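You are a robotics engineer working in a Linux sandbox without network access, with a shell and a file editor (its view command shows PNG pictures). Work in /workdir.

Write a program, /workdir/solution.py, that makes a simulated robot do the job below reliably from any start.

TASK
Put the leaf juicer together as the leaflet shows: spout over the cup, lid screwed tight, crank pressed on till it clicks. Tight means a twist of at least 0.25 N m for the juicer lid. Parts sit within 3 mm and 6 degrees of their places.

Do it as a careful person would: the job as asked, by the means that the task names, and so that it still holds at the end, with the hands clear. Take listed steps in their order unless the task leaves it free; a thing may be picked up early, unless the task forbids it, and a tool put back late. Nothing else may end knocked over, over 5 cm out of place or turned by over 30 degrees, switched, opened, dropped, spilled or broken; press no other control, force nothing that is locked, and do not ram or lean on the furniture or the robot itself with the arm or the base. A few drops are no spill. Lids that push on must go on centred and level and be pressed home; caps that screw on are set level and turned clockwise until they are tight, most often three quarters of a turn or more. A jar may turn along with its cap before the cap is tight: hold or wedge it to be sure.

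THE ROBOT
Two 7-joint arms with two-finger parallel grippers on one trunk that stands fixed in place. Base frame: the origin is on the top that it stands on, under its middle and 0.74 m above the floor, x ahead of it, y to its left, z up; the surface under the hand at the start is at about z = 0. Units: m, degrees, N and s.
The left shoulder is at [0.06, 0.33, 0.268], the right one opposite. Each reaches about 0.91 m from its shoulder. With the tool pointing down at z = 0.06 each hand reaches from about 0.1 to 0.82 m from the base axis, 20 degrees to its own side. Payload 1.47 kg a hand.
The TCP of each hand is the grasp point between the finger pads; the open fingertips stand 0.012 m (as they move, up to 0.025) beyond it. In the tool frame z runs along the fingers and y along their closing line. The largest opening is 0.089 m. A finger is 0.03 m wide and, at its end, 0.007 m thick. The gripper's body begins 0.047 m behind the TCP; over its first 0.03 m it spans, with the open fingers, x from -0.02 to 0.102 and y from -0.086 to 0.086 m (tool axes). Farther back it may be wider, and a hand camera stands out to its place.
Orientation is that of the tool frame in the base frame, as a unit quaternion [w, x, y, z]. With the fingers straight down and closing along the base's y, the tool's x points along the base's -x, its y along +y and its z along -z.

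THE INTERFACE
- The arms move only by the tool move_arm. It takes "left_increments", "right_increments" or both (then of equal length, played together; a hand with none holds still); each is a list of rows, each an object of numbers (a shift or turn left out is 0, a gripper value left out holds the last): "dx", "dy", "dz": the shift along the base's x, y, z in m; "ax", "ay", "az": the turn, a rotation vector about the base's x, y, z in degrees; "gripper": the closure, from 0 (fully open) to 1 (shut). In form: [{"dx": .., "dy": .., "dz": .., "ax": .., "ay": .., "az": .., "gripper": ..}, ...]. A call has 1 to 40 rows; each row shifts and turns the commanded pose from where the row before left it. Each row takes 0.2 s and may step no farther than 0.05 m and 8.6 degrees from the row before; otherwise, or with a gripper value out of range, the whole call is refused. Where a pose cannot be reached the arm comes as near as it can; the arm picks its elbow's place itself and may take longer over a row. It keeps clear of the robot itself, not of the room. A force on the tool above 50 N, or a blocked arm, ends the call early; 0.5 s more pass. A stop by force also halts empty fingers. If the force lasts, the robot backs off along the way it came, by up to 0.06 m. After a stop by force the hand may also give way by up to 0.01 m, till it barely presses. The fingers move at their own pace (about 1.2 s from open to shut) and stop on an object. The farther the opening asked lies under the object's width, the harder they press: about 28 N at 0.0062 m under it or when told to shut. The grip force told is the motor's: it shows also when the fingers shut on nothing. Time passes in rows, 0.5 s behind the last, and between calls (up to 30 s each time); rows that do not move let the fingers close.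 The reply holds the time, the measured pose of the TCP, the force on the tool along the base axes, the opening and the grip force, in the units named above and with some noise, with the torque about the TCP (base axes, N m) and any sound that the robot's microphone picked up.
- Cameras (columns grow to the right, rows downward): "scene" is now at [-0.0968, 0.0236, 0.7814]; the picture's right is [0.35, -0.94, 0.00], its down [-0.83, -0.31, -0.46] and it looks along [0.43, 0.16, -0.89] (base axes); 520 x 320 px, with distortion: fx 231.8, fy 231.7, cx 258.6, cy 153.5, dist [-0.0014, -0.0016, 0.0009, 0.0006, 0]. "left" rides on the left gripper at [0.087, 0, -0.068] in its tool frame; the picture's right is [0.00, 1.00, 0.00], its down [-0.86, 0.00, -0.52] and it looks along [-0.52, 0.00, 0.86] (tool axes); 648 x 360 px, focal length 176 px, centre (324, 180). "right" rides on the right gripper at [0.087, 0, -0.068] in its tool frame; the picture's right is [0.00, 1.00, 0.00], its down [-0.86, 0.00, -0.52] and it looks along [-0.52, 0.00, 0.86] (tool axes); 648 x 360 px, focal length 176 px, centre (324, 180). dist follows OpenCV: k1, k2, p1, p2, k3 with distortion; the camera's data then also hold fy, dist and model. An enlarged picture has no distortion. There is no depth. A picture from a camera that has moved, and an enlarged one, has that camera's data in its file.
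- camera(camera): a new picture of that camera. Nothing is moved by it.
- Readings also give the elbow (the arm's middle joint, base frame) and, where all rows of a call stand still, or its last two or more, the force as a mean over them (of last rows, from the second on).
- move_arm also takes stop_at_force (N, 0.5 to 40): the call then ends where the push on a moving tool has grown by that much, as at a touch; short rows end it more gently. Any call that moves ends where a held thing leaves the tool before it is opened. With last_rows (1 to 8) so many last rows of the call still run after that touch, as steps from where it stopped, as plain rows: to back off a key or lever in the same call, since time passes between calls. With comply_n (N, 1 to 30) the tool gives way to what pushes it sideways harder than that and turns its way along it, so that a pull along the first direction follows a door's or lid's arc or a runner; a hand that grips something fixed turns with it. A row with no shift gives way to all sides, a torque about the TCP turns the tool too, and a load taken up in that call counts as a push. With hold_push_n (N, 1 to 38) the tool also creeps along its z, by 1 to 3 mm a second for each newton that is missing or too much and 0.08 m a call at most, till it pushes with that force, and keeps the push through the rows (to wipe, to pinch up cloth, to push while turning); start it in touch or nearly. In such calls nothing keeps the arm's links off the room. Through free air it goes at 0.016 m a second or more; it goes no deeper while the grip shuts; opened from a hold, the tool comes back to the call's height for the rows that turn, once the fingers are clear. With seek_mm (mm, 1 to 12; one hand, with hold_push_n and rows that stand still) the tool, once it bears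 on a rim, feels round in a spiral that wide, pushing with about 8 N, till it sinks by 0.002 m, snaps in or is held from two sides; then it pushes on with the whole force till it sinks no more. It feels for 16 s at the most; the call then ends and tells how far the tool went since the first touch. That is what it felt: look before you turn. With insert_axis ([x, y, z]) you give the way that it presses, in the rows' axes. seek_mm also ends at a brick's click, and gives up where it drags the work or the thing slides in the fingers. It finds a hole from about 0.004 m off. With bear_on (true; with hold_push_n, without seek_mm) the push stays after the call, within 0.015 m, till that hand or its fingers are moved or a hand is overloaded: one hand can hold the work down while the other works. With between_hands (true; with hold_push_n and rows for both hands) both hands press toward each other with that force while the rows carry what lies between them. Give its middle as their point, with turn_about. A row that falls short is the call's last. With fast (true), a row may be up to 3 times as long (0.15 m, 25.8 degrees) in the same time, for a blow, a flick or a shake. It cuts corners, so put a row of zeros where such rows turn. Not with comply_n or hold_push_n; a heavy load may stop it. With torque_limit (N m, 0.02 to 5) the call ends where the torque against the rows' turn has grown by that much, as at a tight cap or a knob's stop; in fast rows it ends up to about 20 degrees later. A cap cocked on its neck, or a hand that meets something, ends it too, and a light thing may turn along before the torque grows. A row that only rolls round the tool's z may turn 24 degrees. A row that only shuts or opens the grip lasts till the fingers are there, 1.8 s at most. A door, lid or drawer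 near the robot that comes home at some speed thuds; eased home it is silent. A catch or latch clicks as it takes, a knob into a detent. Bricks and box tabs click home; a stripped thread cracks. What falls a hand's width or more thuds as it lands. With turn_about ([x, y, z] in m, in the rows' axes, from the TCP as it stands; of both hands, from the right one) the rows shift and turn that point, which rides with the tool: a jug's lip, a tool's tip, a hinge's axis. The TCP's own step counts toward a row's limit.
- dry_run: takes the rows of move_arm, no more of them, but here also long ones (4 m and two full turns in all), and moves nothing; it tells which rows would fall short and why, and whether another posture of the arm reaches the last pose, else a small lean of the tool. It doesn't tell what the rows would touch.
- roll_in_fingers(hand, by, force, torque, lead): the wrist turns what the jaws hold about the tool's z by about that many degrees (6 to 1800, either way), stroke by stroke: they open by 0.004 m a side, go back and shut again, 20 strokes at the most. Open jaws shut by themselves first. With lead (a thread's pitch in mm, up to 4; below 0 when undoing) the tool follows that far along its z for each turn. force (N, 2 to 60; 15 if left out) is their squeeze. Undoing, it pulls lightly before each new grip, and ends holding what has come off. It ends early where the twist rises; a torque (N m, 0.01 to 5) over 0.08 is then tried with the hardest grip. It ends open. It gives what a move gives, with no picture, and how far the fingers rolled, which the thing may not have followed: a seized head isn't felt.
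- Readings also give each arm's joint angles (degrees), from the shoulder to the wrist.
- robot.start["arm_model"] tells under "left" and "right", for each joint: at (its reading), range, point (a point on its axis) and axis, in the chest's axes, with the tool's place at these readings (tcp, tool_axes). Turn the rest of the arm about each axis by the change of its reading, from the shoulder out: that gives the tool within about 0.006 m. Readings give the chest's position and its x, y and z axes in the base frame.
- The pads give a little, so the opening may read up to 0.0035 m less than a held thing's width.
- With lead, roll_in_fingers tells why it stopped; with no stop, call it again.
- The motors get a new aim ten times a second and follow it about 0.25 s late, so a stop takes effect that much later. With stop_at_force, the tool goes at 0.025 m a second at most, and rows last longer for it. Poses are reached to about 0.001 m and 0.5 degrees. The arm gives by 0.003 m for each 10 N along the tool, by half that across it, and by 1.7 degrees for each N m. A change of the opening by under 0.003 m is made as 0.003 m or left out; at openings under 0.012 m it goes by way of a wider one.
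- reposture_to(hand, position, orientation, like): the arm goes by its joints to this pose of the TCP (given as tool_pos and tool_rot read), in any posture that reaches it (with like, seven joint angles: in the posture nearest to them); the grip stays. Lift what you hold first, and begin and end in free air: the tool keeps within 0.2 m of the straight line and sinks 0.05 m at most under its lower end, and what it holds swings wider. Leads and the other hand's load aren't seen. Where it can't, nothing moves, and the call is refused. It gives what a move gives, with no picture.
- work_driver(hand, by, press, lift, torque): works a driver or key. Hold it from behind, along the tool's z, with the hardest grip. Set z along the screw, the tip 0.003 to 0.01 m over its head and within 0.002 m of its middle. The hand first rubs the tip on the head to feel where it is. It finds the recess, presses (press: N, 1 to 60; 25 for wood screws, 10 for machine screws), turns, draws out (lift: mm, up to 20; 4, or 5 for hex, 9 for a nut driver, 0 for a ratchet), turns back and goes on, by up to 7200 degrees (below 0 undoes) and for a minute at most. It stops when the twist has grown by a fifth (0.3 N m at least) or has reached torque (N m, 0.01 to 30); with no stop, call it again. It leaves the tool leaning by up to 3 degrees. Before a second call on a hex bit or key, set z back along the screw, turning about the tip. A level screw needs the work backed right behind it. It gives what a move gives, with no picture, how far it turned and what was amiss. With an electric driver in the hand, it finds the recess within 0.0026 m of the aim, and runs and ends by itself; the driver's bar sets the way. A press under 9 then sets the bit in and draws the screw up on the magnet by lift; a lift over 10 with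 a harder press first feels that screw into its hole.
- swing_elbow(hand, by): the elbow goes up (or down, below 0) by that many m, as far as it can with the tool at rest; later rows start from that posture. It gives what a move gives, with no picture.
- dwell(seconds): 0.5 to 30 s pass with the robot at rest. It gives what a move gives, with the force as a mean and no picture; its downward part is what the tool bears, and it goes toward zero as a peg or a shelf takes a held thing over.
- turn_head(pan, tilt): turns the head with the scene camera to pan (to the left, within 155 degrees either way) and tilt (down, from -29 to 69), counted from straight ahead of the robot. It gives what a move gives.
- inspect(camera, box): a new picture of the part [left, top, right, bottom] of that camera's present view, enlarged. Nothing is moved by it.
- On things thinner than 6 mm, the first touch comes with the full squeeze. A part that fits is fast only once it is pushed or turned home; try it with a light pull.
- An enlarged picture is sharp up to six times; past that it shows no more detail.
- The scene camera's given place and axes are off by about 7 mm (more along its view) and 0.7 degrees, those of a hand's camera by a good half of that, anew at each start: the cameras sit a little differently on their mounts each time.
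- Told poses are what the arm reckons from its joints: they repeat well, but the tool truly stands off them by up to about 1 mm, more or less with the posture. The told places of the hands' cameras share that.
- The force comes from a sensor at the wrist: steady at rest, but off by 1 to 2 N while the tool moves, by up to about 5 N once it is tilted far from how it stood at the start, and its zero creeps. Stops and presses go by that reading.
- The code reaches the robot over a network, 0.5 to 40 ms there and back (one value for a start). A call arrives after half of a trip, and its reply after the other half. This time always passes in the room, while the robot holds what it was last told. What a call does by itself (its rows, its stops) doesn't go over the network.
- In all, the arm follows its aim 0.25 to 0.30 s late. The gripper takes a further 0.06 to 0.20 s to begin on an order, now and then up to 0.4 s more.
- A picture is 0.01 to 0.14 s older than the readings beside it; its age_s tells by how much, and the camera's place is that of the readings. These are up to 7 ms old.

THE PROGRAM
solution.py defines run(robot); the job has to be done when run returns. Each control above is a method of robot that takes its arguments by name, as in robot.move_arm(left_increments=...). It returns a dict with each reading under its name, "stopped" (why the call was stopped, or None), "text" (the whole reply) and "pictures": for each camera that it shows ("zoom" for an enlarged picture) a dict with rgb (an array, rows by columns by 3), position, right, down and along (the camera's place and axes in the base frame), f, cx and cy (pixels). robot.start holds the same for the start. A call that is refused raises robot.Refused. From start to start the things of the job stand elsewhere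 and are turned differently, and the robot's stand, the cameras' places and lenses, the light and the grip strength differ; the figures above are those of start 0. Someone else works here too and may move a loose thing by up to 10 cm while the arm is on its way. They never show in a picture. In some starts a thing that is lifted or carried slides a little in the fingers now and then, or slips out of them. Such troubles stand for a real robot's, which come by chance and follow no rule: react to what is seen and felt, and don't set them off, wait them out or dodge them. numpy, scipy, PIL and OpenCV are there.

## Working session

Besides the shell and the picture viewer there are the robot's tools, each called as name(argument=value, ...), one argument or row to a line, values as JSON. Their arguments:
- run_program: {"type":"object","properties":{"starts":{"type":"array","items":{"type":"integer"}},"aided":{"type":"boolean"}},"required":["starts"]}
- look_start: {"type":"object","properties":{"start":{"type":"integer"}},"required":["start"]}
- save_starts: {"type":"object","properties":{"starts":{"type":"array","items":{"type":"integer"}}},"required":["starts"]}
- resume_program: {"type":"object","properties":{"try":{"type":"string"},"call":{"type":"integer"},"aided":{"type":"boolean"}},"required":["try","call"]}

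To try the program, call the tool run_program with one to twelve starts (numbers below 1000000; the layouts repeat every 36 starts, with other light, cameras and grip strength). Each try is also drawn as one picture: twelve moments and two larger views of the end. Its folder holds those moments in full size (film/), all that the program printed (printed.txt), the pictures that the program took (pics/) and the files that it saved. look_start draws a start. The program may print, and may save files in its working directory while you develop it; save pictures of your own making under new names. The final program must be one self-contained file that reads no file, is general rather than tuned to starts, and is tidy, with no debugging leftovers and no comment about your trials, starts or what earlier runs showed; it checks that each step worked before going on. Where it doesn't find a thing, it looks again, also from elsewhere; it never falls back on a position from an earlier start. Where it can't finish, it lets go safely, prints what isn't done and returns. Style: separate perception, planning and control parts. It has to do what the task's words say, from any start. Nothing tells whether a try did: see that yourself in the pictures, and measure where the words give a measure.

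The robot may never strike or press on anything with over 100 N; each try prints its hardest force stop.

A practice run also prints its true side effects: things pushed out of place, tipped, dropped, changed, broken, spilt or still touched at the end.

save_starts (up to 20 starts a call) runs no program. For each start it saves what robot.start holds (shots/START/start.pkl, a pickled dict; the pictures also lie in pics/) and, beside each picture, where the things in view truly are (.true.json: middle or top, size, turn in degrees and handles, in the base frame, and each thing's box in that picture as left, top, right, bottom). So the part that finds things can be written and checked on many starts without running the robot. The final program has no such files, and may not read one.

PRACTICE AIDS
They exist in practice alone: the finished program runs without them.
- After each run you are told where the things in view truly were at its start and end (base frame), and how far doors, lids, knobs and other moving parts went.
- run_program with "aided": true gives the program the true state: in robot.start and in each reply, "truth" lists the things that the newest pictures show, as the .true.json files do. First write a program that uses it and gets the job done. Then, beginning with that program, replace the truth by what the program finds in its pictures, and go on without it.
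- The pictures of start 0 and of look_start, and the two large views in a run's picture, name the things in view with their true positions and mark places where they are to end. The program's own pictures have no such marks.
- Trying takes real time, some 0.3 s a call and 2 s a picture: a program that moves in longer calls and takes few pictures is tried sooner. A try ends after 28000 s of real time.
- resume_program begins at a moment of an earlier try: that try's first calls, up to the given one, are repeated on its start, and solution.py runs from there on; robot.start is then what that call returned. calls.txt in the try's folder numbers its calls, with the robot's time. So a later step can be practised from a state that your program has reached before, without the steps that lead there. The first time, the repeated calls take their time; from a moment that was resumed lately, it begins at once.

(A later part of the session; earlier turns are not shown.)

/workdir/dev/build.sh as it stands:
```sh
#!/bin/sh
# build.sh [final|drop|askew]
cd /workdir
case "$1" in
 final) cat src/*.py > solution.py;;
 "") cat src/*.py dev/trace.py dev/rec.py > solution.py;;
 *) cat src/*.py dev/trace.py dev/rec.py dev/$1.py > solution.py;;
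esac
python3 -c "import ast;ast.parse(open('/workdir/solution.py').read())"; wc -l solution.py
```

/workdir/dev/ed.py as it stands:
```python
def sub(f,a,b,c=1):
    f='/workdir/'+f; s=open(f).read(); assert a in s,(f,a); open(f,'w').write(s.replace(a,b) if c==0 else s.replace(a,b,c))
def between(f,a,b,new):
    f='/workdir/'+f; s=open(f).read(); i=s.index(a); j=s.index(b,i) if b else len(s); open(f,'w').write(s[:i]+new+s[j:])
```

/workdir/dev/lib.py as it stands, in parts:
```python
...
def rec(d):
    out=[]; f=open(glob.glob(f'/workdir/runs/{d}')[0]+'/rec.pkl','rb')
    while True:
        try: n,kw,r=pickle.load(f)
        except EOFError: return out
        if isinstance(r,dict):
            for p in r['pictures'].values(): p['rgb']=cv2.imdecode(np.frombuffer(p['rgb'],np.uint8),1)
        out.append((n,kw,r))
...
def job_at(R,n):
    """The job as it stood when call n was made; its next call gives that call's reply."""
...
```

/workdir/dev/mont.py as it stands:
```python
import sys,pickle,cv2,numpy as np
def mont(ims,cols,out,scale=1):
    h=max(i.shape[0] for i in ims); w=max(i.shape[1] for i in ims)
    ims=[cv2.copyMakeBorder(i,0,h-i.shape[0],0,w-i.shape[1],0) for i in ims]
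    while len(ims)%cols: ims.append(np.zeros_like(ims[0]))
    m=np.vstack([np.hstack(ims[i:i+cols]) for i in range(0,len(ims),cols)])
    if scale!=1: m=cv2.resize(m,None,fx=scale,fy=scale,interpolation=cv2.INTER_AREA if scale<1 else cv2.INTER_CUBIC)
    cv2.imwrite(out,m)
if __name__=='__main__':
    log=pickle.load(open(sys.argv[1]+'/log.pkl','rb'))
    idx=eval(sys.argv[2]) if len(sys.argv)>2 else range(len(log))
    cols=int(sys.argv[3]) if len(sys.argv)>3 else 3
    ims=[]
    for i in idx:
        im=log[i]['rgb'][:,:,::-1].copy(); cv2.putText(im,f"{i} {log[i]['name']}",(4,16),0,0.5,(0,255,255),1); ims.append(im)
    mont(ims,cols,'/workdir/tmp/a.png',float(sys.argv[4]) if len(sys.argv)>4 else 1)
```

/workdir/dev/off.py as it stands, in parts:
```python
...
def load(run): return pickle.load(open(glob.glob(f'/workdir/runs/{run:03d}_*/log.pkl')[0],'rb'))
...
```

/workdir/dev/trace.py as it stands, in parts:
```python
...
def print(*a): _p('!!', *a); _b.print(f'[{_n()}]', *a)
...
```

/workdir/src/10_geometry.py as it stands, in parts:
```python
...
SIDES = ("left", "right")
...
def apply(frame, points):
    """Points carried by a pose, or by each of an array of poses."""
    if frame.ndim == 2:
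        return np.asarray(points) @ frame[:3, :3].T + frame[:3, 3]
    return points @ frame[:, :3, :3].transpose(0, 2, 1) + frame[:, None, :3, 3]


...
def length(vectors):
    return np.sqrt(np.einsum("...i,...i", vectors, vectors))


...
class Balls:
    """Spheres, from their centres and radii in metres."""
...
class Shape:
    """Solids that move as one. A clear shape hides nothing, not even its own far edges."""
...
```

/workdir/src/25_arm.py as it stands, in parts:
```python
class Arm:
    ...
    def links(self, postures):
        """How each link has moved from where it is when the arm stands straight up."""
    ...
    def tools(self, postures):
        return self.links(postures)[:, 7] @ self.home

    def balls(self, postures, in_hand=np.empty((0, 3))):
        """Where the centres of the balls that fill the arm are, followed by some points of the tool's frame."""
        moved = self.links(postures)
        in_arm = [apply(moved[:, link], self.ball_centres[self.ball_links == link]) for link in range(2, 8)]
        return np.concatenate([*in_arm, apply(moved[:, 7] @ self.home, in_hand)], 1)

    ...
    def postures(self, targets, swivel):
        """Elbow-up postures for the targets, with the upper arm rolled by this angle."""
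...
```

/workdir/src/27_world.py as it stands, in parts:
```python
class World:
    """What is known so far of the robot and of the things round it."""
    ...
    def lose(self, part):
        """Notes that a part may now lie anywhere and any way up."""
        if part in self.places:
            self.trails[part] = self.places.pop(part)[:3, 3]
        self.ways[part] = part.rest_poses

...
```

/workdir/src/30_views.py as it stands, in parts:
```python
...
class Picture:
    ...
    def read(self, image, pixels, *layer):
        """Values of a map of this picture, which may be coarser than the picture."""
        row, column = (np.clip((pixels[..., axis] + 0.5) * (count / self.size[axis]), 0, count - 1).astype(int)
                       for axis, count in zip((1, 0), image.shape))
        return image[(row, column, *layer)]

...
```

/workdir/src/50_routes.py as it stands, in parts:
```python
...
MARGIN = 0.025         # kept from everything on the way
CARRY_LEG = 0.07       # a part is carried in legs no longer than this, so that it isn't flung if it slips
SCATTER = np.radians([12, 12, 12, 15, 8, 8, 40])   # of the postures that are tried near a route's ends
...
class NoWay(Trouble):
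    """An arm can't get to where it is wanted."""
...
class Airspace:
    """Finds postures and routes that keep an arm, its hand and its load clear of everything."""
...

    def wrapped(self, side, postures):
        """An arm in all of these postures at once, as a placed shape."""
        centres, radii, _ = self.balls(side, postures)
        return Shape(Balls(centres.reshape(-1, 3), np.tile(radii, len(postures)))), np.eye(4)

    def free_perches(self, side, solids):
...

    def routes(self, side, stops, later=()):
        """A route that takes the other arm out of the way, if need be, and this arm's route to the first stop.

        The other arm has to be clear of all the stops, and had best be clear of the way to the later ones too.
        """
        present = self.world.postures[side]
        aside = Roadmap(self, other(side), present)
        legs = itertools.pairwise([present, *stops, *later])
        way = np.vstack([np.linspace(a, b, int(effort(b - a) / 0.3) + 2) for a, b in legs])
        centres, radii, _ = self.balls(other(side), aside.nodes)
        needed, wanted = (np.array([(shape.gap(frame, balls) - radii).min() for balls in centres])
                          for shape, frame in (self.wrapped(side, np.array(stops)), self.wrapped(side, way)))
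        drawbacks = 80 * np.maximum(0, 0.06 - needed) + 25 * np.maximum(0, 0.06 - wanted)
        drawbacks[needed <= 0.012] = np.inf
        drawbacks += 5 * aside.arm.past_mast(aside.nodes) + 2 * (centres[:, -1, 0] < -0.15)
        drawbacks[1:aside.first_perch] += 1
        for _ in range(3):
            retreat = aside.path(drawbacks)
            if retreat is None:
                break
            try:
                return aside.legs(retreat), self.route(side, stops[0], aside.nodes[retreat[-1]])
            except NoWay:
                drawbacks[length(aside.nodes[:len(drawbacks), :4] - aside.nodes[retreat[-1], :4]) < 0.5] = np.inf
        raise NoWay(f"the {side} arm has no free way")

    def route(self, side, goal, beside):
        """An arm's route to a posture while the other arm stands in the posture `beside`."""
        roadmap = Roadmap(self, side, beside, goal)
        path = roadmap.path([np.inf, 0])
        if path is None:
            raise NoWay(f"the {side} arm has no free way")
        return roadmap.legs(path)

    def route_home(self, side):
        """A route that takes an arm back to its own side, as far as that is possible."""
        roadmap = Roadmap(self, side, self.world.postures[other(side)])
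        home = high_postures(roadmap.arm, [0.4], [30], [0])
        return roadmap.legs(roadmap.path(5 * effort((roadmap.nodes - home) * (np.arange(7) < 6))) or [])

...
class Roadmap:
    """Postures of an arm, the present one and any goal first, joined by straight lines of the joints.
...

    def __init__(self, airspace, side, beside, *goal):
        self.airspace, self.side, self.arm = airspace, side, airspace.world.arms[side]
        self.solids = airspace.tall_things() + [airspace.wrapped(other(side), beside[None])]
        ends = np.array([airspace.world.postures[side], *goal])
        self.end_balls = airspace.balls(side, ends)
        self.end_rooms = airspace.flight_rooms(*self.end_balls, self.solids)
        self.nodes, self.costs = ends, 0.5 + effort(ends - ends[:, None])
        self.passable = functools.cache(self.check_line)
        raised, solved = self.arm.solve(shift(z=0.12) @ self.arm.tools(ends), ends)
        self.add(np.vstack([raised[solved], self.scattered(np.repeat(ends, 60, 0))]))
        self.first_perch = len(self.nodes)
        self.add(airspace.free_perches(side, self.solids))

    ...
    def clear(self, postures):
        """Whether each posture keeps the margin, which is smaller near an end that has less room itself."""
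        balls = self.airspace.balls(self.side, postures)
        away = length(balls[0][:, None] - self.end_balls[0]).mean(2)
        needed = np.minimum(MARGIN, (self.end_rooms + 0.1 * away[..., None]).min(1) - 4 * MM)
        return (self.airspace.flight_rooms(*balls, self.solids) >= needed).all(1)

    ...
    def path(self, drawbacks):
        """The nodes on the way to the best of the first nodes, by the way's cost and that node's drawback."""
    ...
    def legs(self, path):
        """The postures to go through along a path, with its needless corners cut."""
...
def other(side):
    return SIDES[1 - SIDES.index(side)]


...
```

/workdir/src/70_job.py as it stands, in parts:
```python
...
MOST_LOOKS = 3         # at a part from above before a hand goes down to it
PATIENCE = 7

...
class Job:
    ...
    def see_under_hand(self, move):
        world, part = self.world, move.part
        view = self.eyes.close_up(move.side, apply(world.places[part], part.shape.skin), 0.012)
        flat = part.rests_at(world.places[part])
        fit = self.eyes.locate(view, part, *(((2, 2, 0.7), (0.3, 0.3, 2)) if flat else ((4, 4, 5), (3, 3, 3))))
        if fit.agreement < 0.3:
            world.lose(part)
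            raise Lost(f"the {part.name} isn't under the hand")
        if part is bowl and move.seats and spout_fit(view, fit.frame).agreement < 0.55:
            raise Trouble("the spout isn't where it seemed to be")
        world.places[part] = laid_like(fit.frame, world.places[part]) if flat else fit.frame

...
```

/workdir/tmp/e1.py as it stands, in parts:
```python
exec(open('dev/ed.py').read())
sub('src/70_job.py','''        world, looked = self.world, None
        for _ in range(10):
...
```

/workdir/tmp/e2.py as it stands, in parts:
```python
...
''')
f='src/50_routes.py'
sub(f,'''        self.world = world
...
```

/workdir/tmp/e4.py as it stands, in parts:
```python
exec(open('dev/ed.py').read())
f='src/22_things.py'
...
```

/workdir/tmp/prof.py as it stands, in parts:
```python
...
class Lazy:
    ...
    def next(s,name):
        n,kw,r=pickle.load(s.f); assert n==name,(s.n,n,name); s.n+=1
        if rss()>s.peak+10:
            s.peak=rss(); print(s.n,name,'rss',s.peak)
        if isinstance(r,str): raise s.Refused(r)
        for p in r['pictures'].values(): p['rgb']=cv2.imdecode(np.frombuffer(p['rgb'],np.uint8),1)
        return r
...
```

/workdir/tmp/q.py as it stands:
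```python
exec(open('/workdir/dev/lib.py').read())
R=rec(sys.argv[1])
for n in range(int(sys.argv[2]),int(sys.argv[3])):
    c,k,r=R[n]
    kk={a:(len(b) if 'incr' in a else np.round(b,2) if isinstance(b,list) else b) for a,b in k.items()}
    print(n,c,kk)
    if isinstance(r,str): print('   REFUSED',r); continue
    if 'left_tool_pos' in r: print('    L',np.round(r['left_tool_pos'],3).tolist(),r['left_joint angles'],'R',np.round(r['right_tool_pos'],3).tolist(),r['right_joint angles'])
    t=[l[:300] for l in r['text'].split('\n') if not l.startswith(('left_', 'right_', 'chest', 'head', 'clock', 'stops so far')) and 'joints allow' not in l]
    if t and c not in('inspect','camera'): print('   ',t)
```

View /workdir/tmp/m.png

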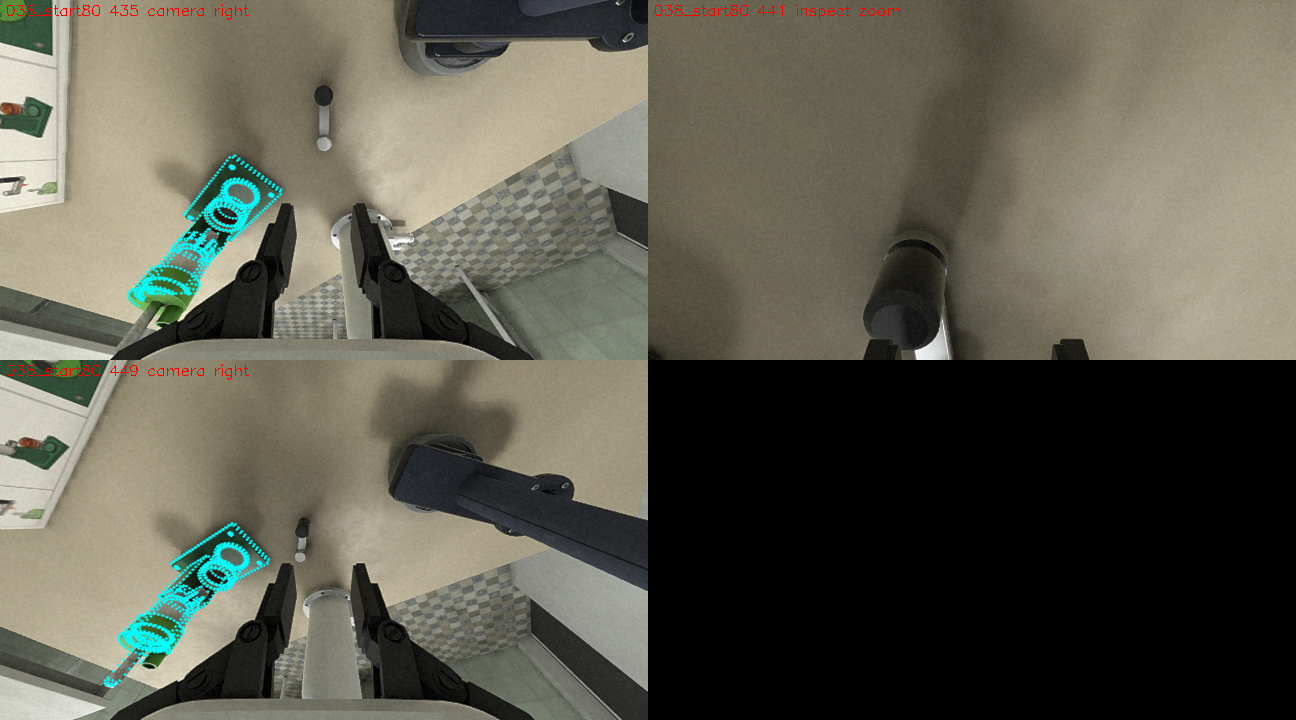

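```bash
cd /workdir; dev/t 038_start80 457 476 | grep load; cat > tmp/g2.py <<'E'
exec(open('/workdir/dev/lib.py').read())
import collections
best=collections.defaultdict(list); under=[]
for d in sorted(glob.glob('/workdir/runs/0[23]*_*')):
    if not os.path.exists(d+'/rec.pkl') or int(os.path.basename(d)[:3])<24: continue
    f=open(d+'/rec.pkl','rb'); n=-1; w=None
    while True:
        try: c,k,r=pickle.load(f)
        except Exception: break
        n+=1
        if n==0:
            if 'arm_model' not in r: break
            w=World(r); A=Airspace.__new__(Airspace); A.world=w
        if c not in('reposture_to','move_arm') or isinstance(r,str): continue
        w.read(r)
        (cl,rl,ll),(cr,rr,lr)=(A.balls(s,w.postures[s][None],w.openings[s]) for s in SIDES)
        G=length(cl[0][:,None]-cr[0])-rl[:,None]-rr
        i,j=np.unravel_index(G.argmin(),G.shape); key=tuple(sorted((int(ll[i]),int(lr[j]))))
        if 'meet the other' in r['text']: print('MEET',os.path.basename(d),n,key,'%.3f'%G.min())
        elif G.min()<0.07: best[key].append((round(G.min()*1000),os.path.basename(d)[:3]+'/'+d.split('start')[1]))
for k in sorted(best): print(k,len(best[k]),sorted({v:g for g,v in sorted(best[k],reverse=True)}.items(),key=lambda p:p[1])[:6])
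E
timeout 560 python3 tmp/g2.py 2>&1 | cut -c1-260
```

```text
[467]   load crank agr 0.46 v1.0 d [2.3 0.1 2.6] [-0.5 -9.4  2. ] [152.7 189.8 165.8] yaw -87 tilt 9.5
[475]   load crank agr 0.59 v1.0 d [-0.7 -0.1  1.1] [-0.1 -4.9 -0.8] [330.8 275.7 259.4] yaw -137 tilt 14.7
MEET 027_start22 236 (2, 8) 0.063
MEET 027_start22 241 (2, 8) 0.074
MEET 027_start22 245 (2, 8) 0.074
MEET 027_start22 250 (2, 8) 0.062
MEET 033_start58 206 (2, 8) 0.002
MEET 033_start59 216 (2, 8) 0.001
MEET 033_start59 220 (2, 8) 0.001
MEET 038_start80 377 (3, 6) 0.046
MEET 038_start80 379 (3, 6) 0.045
MEET 038_start80 381 (3, 6) 0.045
MEET 038_start80 384 (3, 6) 0.045
MEET 038_start80 386 (3, 6) 0.045
MEET 038_start80 389 (3, 6) 0.045
(2, 5) 99 [('030/14', 29), ('033/85', 44), ('032/50', 47), ('028/40', 47), ('030/3', 48), ('024/32', 53)]
(2, 6) 61 [('031/45', 31), ('031/38', 45), ('024/5', 46), ('038/78', 48), ('026/6', 53), ('032/52', 53)]
(2, 7) 13 [('031/38', 46), ('032/52', 49), ('027/22', 54), ('038/81', 54), ('026/5', 58), ('038/80', 66)]
(2, 8) 817 [('033/59', 1), ('033/58', 3), ('031/45', 10), ('031/38', 11), ('026/30', 12), ('026/1', 15)]
(3, 5) 4 [('033/59', 68)]
(3, 6) 49 [('036/75', 43), ('038/80', 45), ('032/55', 49), ('027/19', 50), ('029/4', 56), ('024/33', 58)]
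(4, 5) 21 [('033/85', 56), ('038/79', 61), ('038/78', 61), ('027/19', 66)]
(4, 6) 77 [('032/50', 28), ('036/75', 30), ('031/45', 36), ('024/32', 40), ('032/54', 44), ('024/34', 49)]
(4, 7) 6 [('026/0', 48), ('033/85', 57)]
(4, 8) 67 [('032/48', 23), ('026/0', 40), ('038/82', 56), ('032/49', 59), ('027/10', 62), ('028/43', 64)]
(5, 5) 12 [('038/82', 61), ('027/10', 66), ('032/50', 70)]
(5, 6) 114 [('033/90', 26), ('033/57', 35), ('032/50', 35), ('030/14', 38), ('026/1', 41), ('038/84', 42)]
(5, 8) 49 [('032/48', 42), ('036/75', 51), ('032/53', 55), ('032/52', 56), ('027/10', 56), ('033/85', 59)]
(6, 6) 1 [('032/52', 31)]
(6, 7) 3 [('031/45', 67)]
(6, 8) 197 [('026/30', 24), ('032/51', 31), ('036/75', 32), ('024/34', 33), ('038/82', 41), ('027/10', 42)]
(7, 8) 24 [('038/80', 49), ('024/31', 51), ('024/0', 57), ('031/47', 58), ('033/85', 60), ('026/11', 61)]
(8, 8) 252 [('031/45', -14), ('031/38', -8), ('031/36', -2), ('033/57', -2), ('033/58', 2), ('027/22', 2)]
```

```bash
cd /workdir; cat > tmp/g3.py <<'E'
exec(open('/workdir/dev/lib.py').read())
import collections
rows=[]
for d in sorted(glob.glob('/workdir/runs/0[23]*_*')):
    if not os.path.exists(d+'/rec.pkl') or int(os.path.basename(d)[:3])<24: continue
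    f=open(d+'/rec.pkl','rb'); n=-1; w=None
    while True:
        try: c,k,r=pickle.load(f)
        except Exception: break
        n+=1
        if n==0:
            if 'arm_model' not in r: break
            w=World(r)
        if c not in('reposture_to','move_arm') or isinstance(r,str): continue
        w.read(r); P={}
        for s in SIDES:
            a=w.arms[s]; L=a.links(w.postures[s][None])[0]
            P[s]=np.array([apply(L[j],a.points[j]) for j in range(7)]+[w.tools[s][:3,3]])
        rows.append((os.path.basename(d),n,'meet the other' in r['text'],P['left'],P['right']))
pickle.dump(rows,open('/workdir/tmp/pts.pkl','wb'))
print(np.round((w.arms['right'].points-w.arms['right'].shoulder)*1000))
E
timeout 560 python3 tmp/g3.py 2>&1 | cut -c1-260; cat > tmp/g4.py <<'E'
import pickle,numpy as np,collections
rows=pickle.load(open('/workdir/tmp/pts.pkl','rb'))
t=np.linspace(0,1,25)[:,None]
idx=[1,3,5,6,7]; names=['upper','fore','wrist','hand']
out=collections.defaultdict(list)
for d,n,m,L,R in rows:
    S=[[P[a]+t*(P[b]-P[a]) for a,b in zip(idx,idx[1:])] for P in (L,R)]
    D=np.array([[np.linalg.norm(x[:,None]-y,axis=2).min() for y in S[1]] for x in S[0]]); D=np.minimum(D,D.T)
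    if m: print(d,n,np.round(D[np.triu_indices(4)]*1000).astype(int).tolist())
    elif '038_start80' not in d:
        for i,j in zip(*np.triu_indices(4)): out[names[i],names[j]].append((round(D[i,j]*1000),d[:3]+'/'+d.split('start')[1]))
for k,v in out.items(): print(k,sorted({x:g for g,x in sorted(v,reverse=True)}.items(),key=lambda p:p[1])[:5])
E
python3 tmp/g4.py
```

```text
[[   0.    0.    0.]
 [   0.    0.    0.]
 [  -0.    0.  293.]
 [  53.    0.  293.]
 [ -25.   -0.  635.]
 [ -25.   -0.  635.]
 [-101.   -0.  733.]]
027_start22 236 [632, 304, 188, 161, 401, 356, 356, 703, 703, 736]
027_start22 241 [624, 291, 182, 163, 393, 353, 353, 691, 691, 717]
027_start22 245 [624, 291, 182, 163, 393, 353, 353, 691, 691, 717]
027_start22 250 [621, 287, 173, 146, 386, 342, 342, 682, 682, 710]
033_start58 206 [499, 294, 234, 190, 294, 280, 272, 310, 195, 195]
033_start59 216 [343, 228, 194, 178, 260, 290, 310, 404, 310, 363]
033_start59 220 [343, 228, 194, 177, 260, 290, 310, 404, 310, 363]
038_start80 377 [570, 228, 201, 201, 228, 221, 229, 391, 423, 423]
038_start80 379 [570, 228, 201, 201, 227, 221, 229, 391, 423, 423]
038_start80 381 [570, 228, 201, 201, 227, 221, 229, 391, 423, 423]
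038_start80 384 [563, 221, 191, 191, 216, 211, 221, 366, 402, 402]
038_start80 386 [563, 221, 191, 191, 216, 211, 221, 366, 402, 402]
038_start80 389 [563, 221, 191, 191, 216, 211, 221, 366, 402, 402]
('upper', 'upper') [('033/59', 343), ('026/30', 367), ('030/3', 391), ('031/45', 393), ('029/4', 394)]
('upper', 'fore') [('030/14', 165), ('033/59', 175), ('027/22', 182), ('033/57', 185), ('026/22', 186)]
('upper', 'wrist') [('030/3', 143), ('027/10', 143), ('038/82', 144), ('036/75', 145), ('032/52', 146)]
('upper', 'hand') [('031/38', 124), ('027/10', 135), ('031/36', 137), ('038/82', 137), ('032/52', 139)]
('fore', 'fore') [('033/60', 100), ('027/19', 133), ('033/57', 134), ('032/55', 135), ('032/52', 138)]
('fore', 'wrist') [('033/60', 100), ('027/19', 133), ('033/57', 134), ('032/55', 135), ('033/59', 138)]
('fore', 'hand') [('032/48', 144), ('026/30', 161), ('036/75', 164), ('038/78', 166), ('027/19', 171)]
('wrist', 'wrist') [('032/52', 157), ('033/90', 167), ('027/19', 174), ('026/30', 183), ('033/60', 188)]
('wrist', 'hand') [('027/22', 136), ('033/58', 136), ('024/34', 141), ('026/30', 147), ('027/13', 148)]
('hand', 'hand') [('033/57', 30), ('031/36', 31), ('031/45', 32), ('031/38', 32), ('024/0', 43)]
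```

```bash
cd /workdir; cat > tmp/e.py <<'E'
exec(open('dev/ed.py').read())
def S(f,a,b): sub('src/'+f+'.py',a,b)
S('50_routes','''CARRY_LEG = ''','''BERTH = 0.03           # and from the other arm on top of that if possible, as the robot itself wants more
CARRY_LEG = ''')
S('50_routes','''    def wrapped(self, side, postures):
        """An arm in all of these postures at once, as a placed shape."""
        centres, radii, _ = self.balls(side, postures)
        return Shape(Balls(centres.reshape(-1, 3), np.tile(radii, len(postures)))), np.eye(4)
''','''    def wrapped(self, side, postures, berth=0):
        """An arm in all of these postures at once, as a placed shape, with a berth from the elbow on."""
        centres, radii, links = self.balls(side, postures)
        return Shape(Balls(centres.reshape(-1, 3), np.tile(radii + berth * (links >= 3), len(postures)))), np.eye(4)
''')
between('src/50_routes.py','    def routes(self','        legs = itertools','''    def routes(self, side, stops, later=()):
        """A route that takes the other arm out of the way, if need be, and this arm's route to the first stop."""
        for berth in (BERTH, 0):
            for retreat, beside in self.retreats(side, stops, later, berth):
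                with contextlib.suppress(NoWay):
                    return retreat, self.route(side, stops[0], beside, berth)
        raise NoWay(f"the {side} arm has no free way")

    def retreats(self, side, stops, later, berth):
        """A few unlike routes that take the other arm out of the way, each with the posture in which it ends.

        It has to be clear of all the stops, and had best be clear of the way to the later ones too.
        """
        present = self.world.postures[side]
        aside = Roadmap(self, other(side), present, berth)
''')
between('src/50_routes.py','            retreat = aside.path(drawbacks)','        path = roadmap.path([np.inf, 0])','''            path = aside.path(drawbacks)
            if path is None:
                return
            yield aside.legs(path), aside.nodes[path[-1]]
            drawbacks[length(aside.nodes[:len(drawbacks), :4] - aside.nodes[path[-1], :4]) < 0.5] = np.inf

    def route(self, side, goal, beside, berth=0):
        """An arm's route to a posture while the other arm stands in the posture `beside`."""
        roadmap = Roadmap(self, side, beside, berth, goal)
''')
S('50_routes','Roadmap(self, side, self.world.postures[other(side)])','Roadmap(self, side, self.world.postures[other(side)], 0)')
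S('50_routes','airspace, side, beside, *goal):','airspace, side, beside, berth, *goal):')
S('50_routes','beside[None])]\n        ends','beside[None], berth)]\n        ends')
S('70_job','PATIENCE = 7','PATIENCE = 12')
E
python3 tmp/e.py; cat > tmp/u.py <<'E'
import glob,re,collections,os
out=collections.defaultdict(list)
for d in sorted(glob.glob('/workdir/runs/0[23]*_*')):
    if int(os.path.basename(d)[:3])<26 or not os.path.exists(d+'/trace.txt'): continue
    L=open(d+'/trace.txt').read().split('\n'); part=None
    for i,l in enumerate(L):
        if m:=re.match(r'\[\d+\] plan (.*?) (left|right)',l): part=m[1]
        elif '  load' in l: part=None
        elif part and (m:=re.match(r'\[(\d+)\]   locate '+part+r' agr (\S+)',l)):
            nxt=next(x for x in L[i+1:] if '  load' in x or 'Trouble' in x or 'plan' in x or not x)
            out[part].append((float(m[2]),'ok' if 'load' in nxt or 'slipped' in nxt else 'U' if 'under the' in nxt else 'BAD',os.path.basename(d)[:3]+'/'+d.split('start')[1]+':'+m[1])); part=None
for p,v in out.items():
    v.sort(); print(p,len(v),'ok:',[(a,c) for a,b,c in v if b=='ok'][:5],'U:',[a for a,b,c in v if b=='U'][-4:],'BAD:',[(a,c) for a,b,c in v if b=='BAD'])
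E
python3 tmp/u.py | cut -c1-420
```

```text
cup 78 ok: [(0.39, '031/45:171'), (0.4, '031/38:72'), (0.43, '028/45:94'), (0.49, '031/45:228'), (0.5, '029/2:48')] U: [0.19, 0.2, 0.22, 0.3] BAD: []
sieve 72 ok: [(0.72, '029/2:82'), (0.76, '026/30:113'), (0.76, '030/3:125'), (0.76, '031/45:276'), (0.77, '028/45:149')] U: [0.12, 0.14, 0.16, 0.16] BAD: []
bowl 84 ok: [(0.54, '031/45:358'), (0.58, '028/45:274'), (0.58, '031/45:335'), (0.64, '032/48:254'), (0.69, '028/36:245')] U: [] BAD: [(0.59, '033/90:138'), (0.67, '028/40:285'), (0.67, '028/40:300'), (0.71, '028/40:315'), (0.72, '028/40:253'), (0.72, '028/40:269'), (0.72, '032/54:144'), (0.73, '028/45:242'), (0.75, '028/45:227'), (0.79, '028/40:238'), (0.83, '028/45:258'), (0.84, '032/54:164')]
basket 62 ok: [(0.62, '027/19:167'), (0.63, '030/3:241'), (0.64, '026/5:179'), (0.68, '027/22:182'), (0.68, '030/14:227')] U: [0.11, 0.17, 0.2, 0.21] BAD: [(0.3, '029/4:243')]
seal ring 61 ok: [(0.61, '029/7:240'), (0.61, '038/83:207'), (0.64, '032/49:290'), (0.65, '032/52:264'), (0.68, '027/19:198')] U: [0.11, 0.23] BAD: []
auger 61 ok: [(0.63, '036/75:257'), (0.65, '031/47:235'), (0.67, '033/57:323'), (0.68, '026/30:255'), (0.68, '029/24:199')] U: [] BAD: [(0.89, '026/0:363')]
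lid 54 ok: [(0.63, '031/36:540'), (0.68, '032/49:460'), (0.69, '026/30:290'), (0.71, '029/2:275'), (0.71, '029/7:362')] U: [] BAD: [(0.64, '029/15:217')]
crank 99 ok: [(0.5, '037/75:14'), (0.62, '032/49:569'), (0.66, '033/57:466'), (0.67, '033/58:420'), (0.69, '026/5:367')] U: [0.1] BAD: [(0.32, '038/80:441')]
```

```bash
cd /workdir; cat > tmp/e.py <<'E'
exec(open('dev/ed.py').read())
sub('src/70_job.py','''        if fit.agreement < 0.3:
            world.lose(part)
''','''        if fit.agreement < (0.33 if part.shape.clear else 0.4):
            world.lose(part)
''')
E
python3 tmp/e.py; sed -n 28,40p tmp/plan.py | cut -c1-200; cat > tmp/b.py <<'E'
exec(open('/workdir/dev/lib.py').read())
import collections
cnt=collections.Counter(); r0=Airspace.route
def route(self,side,goal,beside,berth=0):
    r=r0(self,side,goal,beside,berth); cnt['b',berth]+=1; return r
Airspace.route=route
for d in sys.argv[1:]:
    f=open(glob.glob('/workdir/runs/'+d)[0]+'/rec.pkl','rb'); R=[]
    while True:
        try: c,k,r=pickle.load(f)
        except EOFError: break
        if R and isinstance(r,dict): r['pictures']={}
        elif not R:
            for p in r['pictures'].values(): p['rgb']=cv2.imdecode(np.frombuffer(p['rgb'],np.uint8),1)
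        R.append((c,k,r))
    n=1; log=[]
    while n<len(R):
        if R[n][0]=='reposture_to' and isinstance(R[n][2],dict):
            m=n
            while R[m+1][0]=='reposture_to' and m+2<len(R): m+=1
            j=job_at(R,n); k=R[m][1]; t=time.time(); cnt.clear()
            try: a,b=j.airspace.routes(k['hand'],[np.radians(k['like'])]); s=f'{len(a)}+{len(b)}/{m-n+1}'+('!' if cnt['b',0] else '')
            except NoWay: s='NOWAY'
            t=time.time()-t; log.append(s+(f'[{n}:{t:.0f}s]' if t>2 or s=='NOWAY' else '')); n=m
        n+=1
    print(d,' '.join(log),flush=True)
E
timeout 570 python3 tmp/b.py 038_start80 032_start49 033_start85 033_start58 032_start50 036_start75 031_start45 2>&1 | cut -c1-700
```

```text
                w.loads[m.side]=(part,inverse(m.hold)); del w.places[part]; w.openings[m.side]=m.grip.width*MM
                M.travel(m.side,m.drop.postures); del w.loads[m.side]; w.places[part]=m.target
                log.append(f"{part.name[:3]}{'' if m.seats else '*%d'%m.grip.pitch}:{''.join(legs)} {m.pick.cost:.1f}/{m.drop.cost:.1f}")
                if m.seats: break
            except Trouble as e:
                log.append(f'{part.name} FAIL {e}'); w.loads.clear(); w.places[part]=w.places[base]@part.seat_pose; break
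        w.fitted.append(part)
    print(s,f'{time.time()-t0:.0f}s',' | '.join(log),flush=True)
if __name__=='__main__':
    for s in eval(sys.argv[1]): simulate(s)
038_start80 0+1/1 1+8/9 NOWAY[78:10s] 0+2/2 0+11/6 0+1/1 0+1/1 0+3/3 1+2/3 0+5/4 0+2/1 0+5/4 1+1/2 0+5/4 0+1/1 0+6/6 0+1/1 4+1/4[355:12s] 1+4/4 1+1/2 1+1/2 0+5/3 1+3/4[400:2s] 0+6/5 1+2/4 0+1/1 1+1/2 0+5/6 0+6/6
032_start49 1+1/2 0+1/1 0+1/1 0+2/2 0+1/1 0+1/1 0+1/1 1+9/9 0+8/8 1+2/2 0+8/8 0+1/1 0+5/5 1+1/2 0+1/1 1+4/5 1+1/2 0+3/3 1+1/2 0+4/6 0+6/4 1+1/2 0+4/4 0+1/1 0+1/1 0+1/1 0+1/1 0+1/1 0+1/1 0+1/1 1+1/2 0+1/1 0+1/1 0+8/8 1+1/2 0+1/1 0+6/8 0+1/1 2+1/3 0+1/1 NOWAY[556:51s]
033_start85 0+1/1 0+1/1 0+9/12 NOWAY[85:1s] 0+1/1 0+9/13[108:3s] 0+1/1 0+1/1 2+4/6 1+1/2 0+2/2 0+1/1 0+1/1 0+2/2 1+1/2 0+4/6 1+1/2 0+1/1 0+8/8 2+1/3 0+1/1 2+8/10 0+1/1 0+2/2 1+8/9 0+2/2 1+5/6 0+1/1
033_start58 1+1/2 0+1/1 0+1/1 0+1/1 1+3/4 0+2/3 0+1/1 0+8/8 1+1/2 0+1/1 0+8/8 0+4/3[172:7s] 1+16/17[189:5s] 0+4/4 1+2/3 0+6/6 2+1/3 1+1/2 0+5/4 0+2/2 1+5/7 1+2/3 0+4/4 0+1/1 0+2/2 0+8/8 2+3/2 1+9/10 0+1/1
032_start50 1+2/2 0+6/5 0+1/1 0+4/4 1+1/2 0+4/4 0+1/1 0+1/1 0+8/8 0+1/1 0+8/8 0+1/1 0+5/6 1+1/2 0+6/4 0+1/1 0+1/1 0+2/2 0+1/1 0+5/7 2+1/3 0+5/7 1+2/3
036_start75 0+1/1 0+1/1 0+4/4 1+1/2 2+2/4 0+1/2 0+2/2 0+1/1 0+4/4 2+4/4[177:2s] 0+8/8 0+2/1 1+7/5 1+1/2 0+1/2 0+3/3 0+2/1 1+13/15 1+2/3 0+8/8 0+1/1 1+1/2 0+2/2 0+21/23[413:4s] 0+1/1 1+1/2 0+7/7 1+1/2 0+9/9 0+1/1
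031_start45 0+1/1 1+2/3 1+1/2 0+1/1 2+1/3 1+1/2 0+1/1 0+1/1 0+1/1 0+1/1 0+1/1 0+1/1 0+1/1 0+1/1 0+1/1 0+1/1 0+1/1 0+1/1 0+1/1 0+1/1 0+1/1 0+1/1 0+1/1 0+1/1 0+1/1 1+24/4[179:4s] 1+1/2 0+1/1 1+1/2 1+1/2 0+1/1 0+8/2 14+2/2[239:2s] 1+9/4 0+1/1 0+1/1 0+7/1 1+1/2 0+1/1 0+1/1 0+1/1 0+1/1 0+2/1 0+2/1 0+6/1 0+3/2 0+19/4 0+1/1 0+1/1 0+1/1 0+1/2 1+1/2 0+1/1 0+8/1 0+1/1 1+7/3 2+1/3 0+1/1 1+1/2 1+1/2 0+1/1 0+1/1 0+1/1 0+1/1 0+1/1 0+1/1 0+2/2 0+1/1 0+1/1 0+1/1 0+1/1 0+1/1 1+1/2 1+1/2 0+1/1 1+1/2 0+1/1 0+1/1 0+1/1 0+1/1 0+1/1 0+1/1 0+1/1 0+1/1 0+1/1 0+1/1 1+1/2 0+1/1 1+1/2 0+1/1 0+1/1 0+1/1 0+1/1 0+1/1 0+1/1 1+1/2 1+1/2 0+1/1 1+1/2 1+1/2 0+1/1 0+1/1 0+1/1 0+1/1 0+1/1 0+1/1 0+2/1 0+1/1 0+1/1 0+1/1 0+1/1 1+1
```

```bash
cd /workdir; dev/t 038_start80 70 92 200 | grep -v "load\|locate"; python3 tmp/q.py 038_start80 77 81 | cut -c1-230 | grep -v "^   *\["; dev/t 033_start85 80 92 200 | grep -v "load\|locate"
```

```text
[71]   touched 4.6 above target [280.6 226.9  12.6] yaw 46 tilt 0.2
[76] plan sieve right pitch 25 0 seat cost 5.4 (4.2 0.5) 1.1s
[78]   go right 1 [  10.  -34.    0.  126.   -0.   88. -135.] off 1
[80]   go left 2 [-110.   23.    0.   64.    0.   92.  135.] off 4
[82]   go right 2 [  88.   11.    0.  110.   26.   68. -119.] off 8
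[85] identify right sieve [-19.3 154.4] -> ('sieve', '[-26.  158.8   0. ] yaw 0 tilt 0.0') (sie 0 0.80) 
[85] plan sieve right pitch 25 0 seat cost 4.9 (3.9 0.5) 1.0s
[87]   go right 2 [ 90.   2.   0. 124.  31.  51. -94.] off 10
[90] identify right sieve [-26.  158.8] -> ('sieve', '[-25.4 158.6   0. ] yaw 0 tilt 0.0') (sie 0 0.78) 
77 move_arm {'right_increments': 1}
    L [0.493, 0.407, 0.36] [-10.9, -7.1, 0.8, 103.1, 0.2, 84.2, 134.9] R [0.281, 0.227, 0.203] [63.9, 26.6, 5.5, 85.4, -2.3, 68.4, -155.8]
78 reposture_to {'hand': 'right', 'position': array([ 0.36, -0.28,  0.36]), 'orientation': array([-0.  ,  0.3 ,  0.95, -0.  ]), 'like': array([   9.98,  -34.09,    0.  ,  125.88,   -0.  ,   88.21, -135.01])}
    L [0.493, 0.406, 0.36] [-10.9, -7.1, 0.8, 103.1, 0.2, 84.2, 134.9] R [0.355, -0.278, 0.36] [11.4, -34.4, -1.0, 126.2, -0.5, 88.0, -134.5]
79 reposture_to {'hand': 'left', 'position': array([0.32, 0.78, 0.37]), 'orientation': array([ 0.  , -0.13,  0.99, -0.  ]), 'like': array([-60.44,   8.18,   0.4 ,  83.69,   0.1 ,  88.23, 134.95])}
    L [0.316, 0.776, 0.369] [-60.2, 8.3, -0.2, 83.6, 0.5, 88.4, 134.8] R [0.355, -0.278, 0.36] [11.5, -34.2, -1.1, 126.0, -0.4, 88.1, -134.5]
80 reposture_to {'hand': 'left', 'position': array([-0.14,  0.88,  0.36]), 'orientation': array([ 0.  , -0.54,  0.84,  0.  ]), 'like': array([-109.99,   23.47,    0.  ,   64.27,    0.  ,   92.26,  135.  ])}
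    L [-0.137, 0.875, 0.36] [-106.9, 23.6, -4.2, 64.2, 1.5, 92.4, 134.1] R [0.355, -0.278, 0.36] [11.5, -34.2, -1.1, 126.0, -0.5, 88.1, -134.4]
[83] plan sieve right pitch -25 0 seat cost 7.9 (5.7 0.9) 2.6s
[85]   go right 1 [  30.   -7.    0.  103.   -0.   84. -135.] off 1
[87]   go left 2 [-110.   23.    0.   64.   -0.   92.   -0.] off 2
[89]   go right 2 [ 52.  36.  70. 102. -61.  76. -70.] off 2
[92] identify right sieve [-17.2 236.1] -> ('sieve', '[-14.6 227.8   0. ] yaw -0 tilt 0.0') (sie 0 0.78) 
[92] plan sieve right pitch -25 0 seat cost 7.5 (6.0 0.9) 2.8s
```

```bash
cd /workdir; dev/build.sh
```

```text
2819 solution.py
```

run_program(
  starts=[80,87,88,89,91,92,93,94],
)

```text
start 80: the program ran to its end; ended at 626 s after 430 calls; force stops 0; side effects: none; picture: runs/039_start80/film.png
truly, at the start (base frame, m): juice cup middle [0.269, -0.122, 0.026], turned -29.0 degrees; foam sieve middle [-0.027, 0.159, 0.012], turned -90.0 degrees; spouted bowl middle [0.361, 0.148, 0.035], turned 50.0 degrees; strainer basket middle [0.376, 0.413, 0.031], turned -72.0 degrees; seal ring middle [0.467, 0.397, 0.005], turned 37.0 degrees; juicer auger middle [0.472, 0.289, 0.053], turned 102.0 degrees; juicer lid middle [0.214, 0.077, 0.022], turned -72.0 degrees; juicer crank middle [0.077, -0.076, 0.011], turned -125.0 degrees; juicer leaflet middle [0.563, 0.023, 0.133], turned -128.0 degrees
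truly, at the end (base frame, m): juice cup middle [0.281, 0.227, 0.038], turned 17.0 degrees; foam sieve middle [0.281, 0.226, 0.062], turned 122.0 degrees; spouted bowl middle [0.317, 0.263, 0.113], turned -135.0 degrees; juicer auger middle [0.328, 0.273, 0.152], turned 102.0 degrees; juicer lid middle [0.328, 0.274, 0.157], turned -42.0 degrees; juicer crank middle [0.304, 0.249, 0.211], turned -135.0 degrees; juicer leaflet middle [0.563, 0.023, 0.133], turned -128.0 degrees
[429] The juicer is put together.
[430] cpu 66.3

start 87: the program ran to its end; ended at 688 s after 484 calls; force stops 0; side effects: none; picture: runs/039_start87/film.png
truly, at the start (base frame, m): juice cup middle [0.389, -0.15, 0.026], turned -25.0 degrees; foam sieve middle [0.353, -0.52, 0.012], turned -82.0 degrees; spouted bowl middle [0.273, 0.011, 0.035], turned -132.0 degrees; strainer basket middle [-0.072, -0.077, 0.031], turned -62.0 degrees; seal ring middle [0.157, -0.029, 0.005], turned 94.0 degrees; juicer auger middle [0.295, -0.074, 0.053], turned 2.0 degrees; juicer lid middle [0.645, -0.369, 0.022], turned 94.0 degrees; juicer crank middle [0.572, -0.271, 0.011], turned -178.0 degrees; juicer leaflet middle [0.636, -0.067, 0.133], turned -37.0 degrees
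truly, at the end (base frame, m): juice cup middle [0.339, -0.285, 0.038], turned 52.0 degrees; foam sieve middle [0.339, -0.285, 0.062], turned 38.0 degrees; spouted bowl middle [0.304, -0.25, 0.113], turned -44.0 degrees; juicer auger middle [0.293, -0.239, 0.152], turned -28.0 degrees; juicer lid middle [0.293, -0.238, 0.157], turned 117.0 degrees; juicer crank middle [0.316, -0.263, 0.211], turned -45.0 degrees
[48] Trouble: the cup isn't under the hand.
[238] Trouble: the seal ring slipped out of the fingers.
[483] The juicer is put together.
[484] cpu 78.3

start 88: the program ran to its end; ended at 708 s after 490 calls; force stops 0; side effects: none; picture: runs/039_start88/film.png
truly, at the start (base frame, m): juice cup middle [0.386, 0.291, 0.026], turned 29.0 degrees; foam sieve middle [0.184, -0.07, 0.012], turned 128.0 degrees; spouted bowl middle [0.155, 0.465, 0.035], turned -164.0 degrees; strainer basket middle [0.186, 0.552, 0.031], turned -35.0 degrees; seal ring middle [0.037, 0.577, 0.005], turned 73.0 degrees; juicer auger middle [0.272, 0.383, 0.053], turned 6.0 degrees; juicer lid middle [0.053, 0.169, 0.022], turned 140.0 degrees; juicer crank middle [0.271, 0.076, 0.011], turned 13.0 degrees; juicer leaflet middle [0.57, 0.211, 0.133], turned -98.0 degrees
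truly, at the end (base frame, m): juice cup middle [0.188, 0.208, 0.038], turned -1.0 degrees; foam sieve middle [0.188, 0.208, 0.062], turned -67.0 degrees; spouted bowl middle [0.189, 0.259, 0.113], turned -90.0 degrees; strainer basket middle [0.189, 0.276, 0.127], turned -64.0 degrees; seal ring middle [0.189, 0.275, 0.153], turned 0.0 degrees; juicer auger middle [0.189, 0.275, 0.152], turned 36.0 degrees; juicer lid middle [0.189, 0.275, 0.157], turned 153.0 degrees; juicer crank middle [0.189, 0.241, 0.211], turned -90.0 degrees
[489] The juicer is put together.
[490] cpu 70.5

start 89: the program ran to its end; ended at 661 s after 463 calls; force stops 0; side effects: none; picture: runs/039_start89/film.png
truly, at the start (base frame, m): juice cup middle [0.111, 0.078, 0.026], turned -61.0 degrees; foam sieve middle [0.252, -0.306, 0.012], turned 132.0 degrees; spouted bowl middle [0.229, 0.289, 0.035], turned 61.0 degrees; strainer basket middle [0.138, 0.168, 0.031], turned -156.0 degrees; seal ring middle [0.274, 0.522, 0.005], turned 117.0 degrees; juicer auger middle [0.331, 0.288, 0.053], turned -137.0 degrees; juicer lid middle [0.201, -0.172, 0.022], turned 171.0 degrees; juicer crank middle [0.416, 0.124, 0.011], turned 2.0 degrees; juicer leaflet middle [0.615, 0.008, 0.133], turned -94.0 degrees
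truly, at the end (base frame, m): juice cup middle [0.238, 0.059, 0.038], turned -45.0 degrees; foam sieve middle [0.238, 0.059, 0.062], turned 27.0 degrees; spouted bowl middle [0.238, 0.109, 0.113], turned -89.0 degrees; juicer auger middle [0.238, 0.125, 0.152], turned 180.0 degrees; juicer lid middle [0.238, 0.125, 0.157], turned -175.0 degrees; juicer crank middle [0.238, 0.09, 0.211], turned -90.0 degrees
[163] Trouble: the basket isn't under the hand.
[462] The juicer is put together.
[463] cpu 68.3

start 91: the program ran to its end; ended at 702 s after 490 calls; force stops 0; side effects: none; picture: runs/039_start91/film.png
truly, at the start (base frame, m): juice cup middle [0.189, -0.348, 0.026], turned 118.0 degrees; spouted bowl middle [0.076, 0.137, 0.035], turned -136.0 degrees; strainer basket middle [0.192, 0.104, 0.031], turned 159.0 degrees; seal ring middle [0.232, 0.203, 0.005], turned -25.0 degrees; juicer auger middle [-0.04, 0.135, 0.053], turned 125.0 degrees; juicer lid middle [0.032, -0.145, 0.022], turned 119.0 degrees; juicer crank middle [0.349, -0.324, 0.011], turned -160.0 degrees; juicer leaflet middle [0.526, -0.026, 0.133], turned -96.0 degrees
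truly, at the end (base frame, m): juice cup middle [0.188, -0.092, 0.038], turned 14.0 degrees; foam sieve middle [0.188, -0.092, 0.062], turned 114.0 degrees; spouted bowl middle [0.188, -0.041, 0.113], turned -90.0 degrees; juicer auger middle [0.188, -0.025, 0.152], turned 139.0 degrees; juicer lid middle [0.188, -0.025, 0.157], turned 156.0 degrees; juicer crank middle [0.188, -0.059, 0.211], turned -90.0 degrees; juicer leaflet middle [0.526, -0.026, 0.133], turned -96.0 degrees
[293] Trouble: the lid slipped out of the fingers.
[401] Trouble: the crank isn't under the hand.
[489] The juicer is put together.
[490] cpu 77.0

start 92: the program ran to its end; ended at 630 s after 456 calls; force stops 0; side effects: none; picture: runs/039_start92/film.png
truly, at the start (base frame, m): juice cup middle [0.213, -0.062, 0.026], turned -45.0 degrees; foam sieve middle [0.116, 0.139, 0.012], turned 95.0 degrees; spouted bowl middle [0.336, 0.438, 0.035], turned 147.0 degrees; strainer basket middle [0.725, 0.551, 0.031], turned -12.0 degrees; seal ring middle [0.46, 0.324, 0.005], turned -80.0 degrees; juicer auger middle [0.544, 0.253, 0.053], turned -3.0 degrees; juicer lid middle [0.311, 0.029, 0.022], turned -69.0 degrees; juicer crank middle [0.373, 0.138, 0.011], turned -41.0 degrees; juicer leaflet middle [0.638, 0.087, 0.133], turned -138.0 degrees
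truly, at the end (base frame, m): juice cup middle [0.281, 0.228, 0.038], turned -15.0 degrees; foam sieve middle [0.281, 0.228, 0.062], turned 96.0 degrees; spouted bowl middle [0.317, 0.262, 0.113], turned -133.0 degrees; juicer lid middle [0.328, 0.274, 0.157], turned -36.0 degrees; juicer crank middle [0.303, 0.249, 0.211], turned -135.0 degrees
[455] The juicer is put together.
[456] cpu 68.8

start 93: the program ran to its end; ended at 633 s after 448 calls; force stops 0; side effects: none; picture: runs/039_start93/film.png
truly, at the start (base frame, m): juice cup middle [0.26, 0.268, 0.026], turned -76.0 degrees; foam sieve middle [0.215, -0.254, 0.012], turned -61.0 degrees; spouted bowl middle [0.403, 0.13, 0.035], turned -80.0 degrees; strainer basket middle [0.325, 0.554, 0.031], turned -37.0 degrees; seal ring middle [0.248, 0.481, 0.005], turned -74.0 degrees; juicer auger middle [0.171, 0.325, 0.053], turned 60.0 degrees; juicer lid middle [0.133, -0.017, 0.022], turned -95.0 degrees; juicer crank middle [0.322, -0.191, 0.011], turned -158.0 degrees; juicer leaflet middle [0.618, 0.073, 0.133], turned -80.0 degrees
truly, at the end (base frame, m): juice cup middle [0.238, 0.058, 0.038], turned 164.0 degrees; foam sieve middle [0.239, 0.058, 0.062], turned 43.0 degrees; spouted bowl middle [0.239, 0.109, 0.113], turned -89.0 degrees; strainer basket middle [0.238, 0.126, 0.127], turned -126.0 degrees; seal ring middle [0.238, 0.125, 0.153], turned -104.0 degrees; juicer auger middle [0.239, 0.125, 0.152], turned 104.0 degrees; juicer lid middle [0.238, 0.125, 0.157], turned -113.0 degrees; juicer crank middle [0.239, 0.092, 0.211], turned -90.0 degrees
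[364] Trouble: the crank isn't under the hand.
[447] The juicer is put together.
[448] cpu 69.6

start 94: the program ran to its end; ended at 835 s after 529 calls; force stops 0; side effects: none; picture: runs/039_start94/film.png
truly, at the start (base frame, m): juice cup middle [0.307, -0.151, 0.026], turned -83.0 degrees; foam sieve middle [0.496, -0.519, 0.012], turned -48.0 degrees; spouted bowl middle [0.114, 0.12, 0.035], turned 80.0 degrees; seal ring middle [0.028, -0.209, 0.005], turned -63.0 degrees; juicer auger middle [-0.022, -0.124, 0.053], turned 162.0 degrees; juicer lid middle [0.404, -0.271, 0.022], turned 62.0 degrees; juicer crank middle [0.562, -0.626, 0.011], turned 33.0 degrees; juicer leaflet middle [0.577, -0.055, 0.133], turned -36.0 degrees
truly, at the end (base frame, m): juice cup middle [0.268, -0.285, 0.038], turned -128.0 degrees; foam sieve middle [0.267, -0.285, 0.062], turned -3.0 degrees; spouted bowl middle [0.233, -0.25, 0.113], turned -45.0 degrees; juicer lid middle [0.221, -0.239, 0.157], turned 80.0 degrees; juicer crank middle [0.245, -0.263, 0.211], turned -46.0 degrees
[272] Trouble: the auger slipped out of the fingers.
[284]    [refused] reposture_to it found no way there; nothing moved
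[285] Trouble: the left arm was stopped on its way.
[433] Trouble: the crank slipped out of the fingers.
[528] The juicer is put together.
[529] cpu 198.5
```

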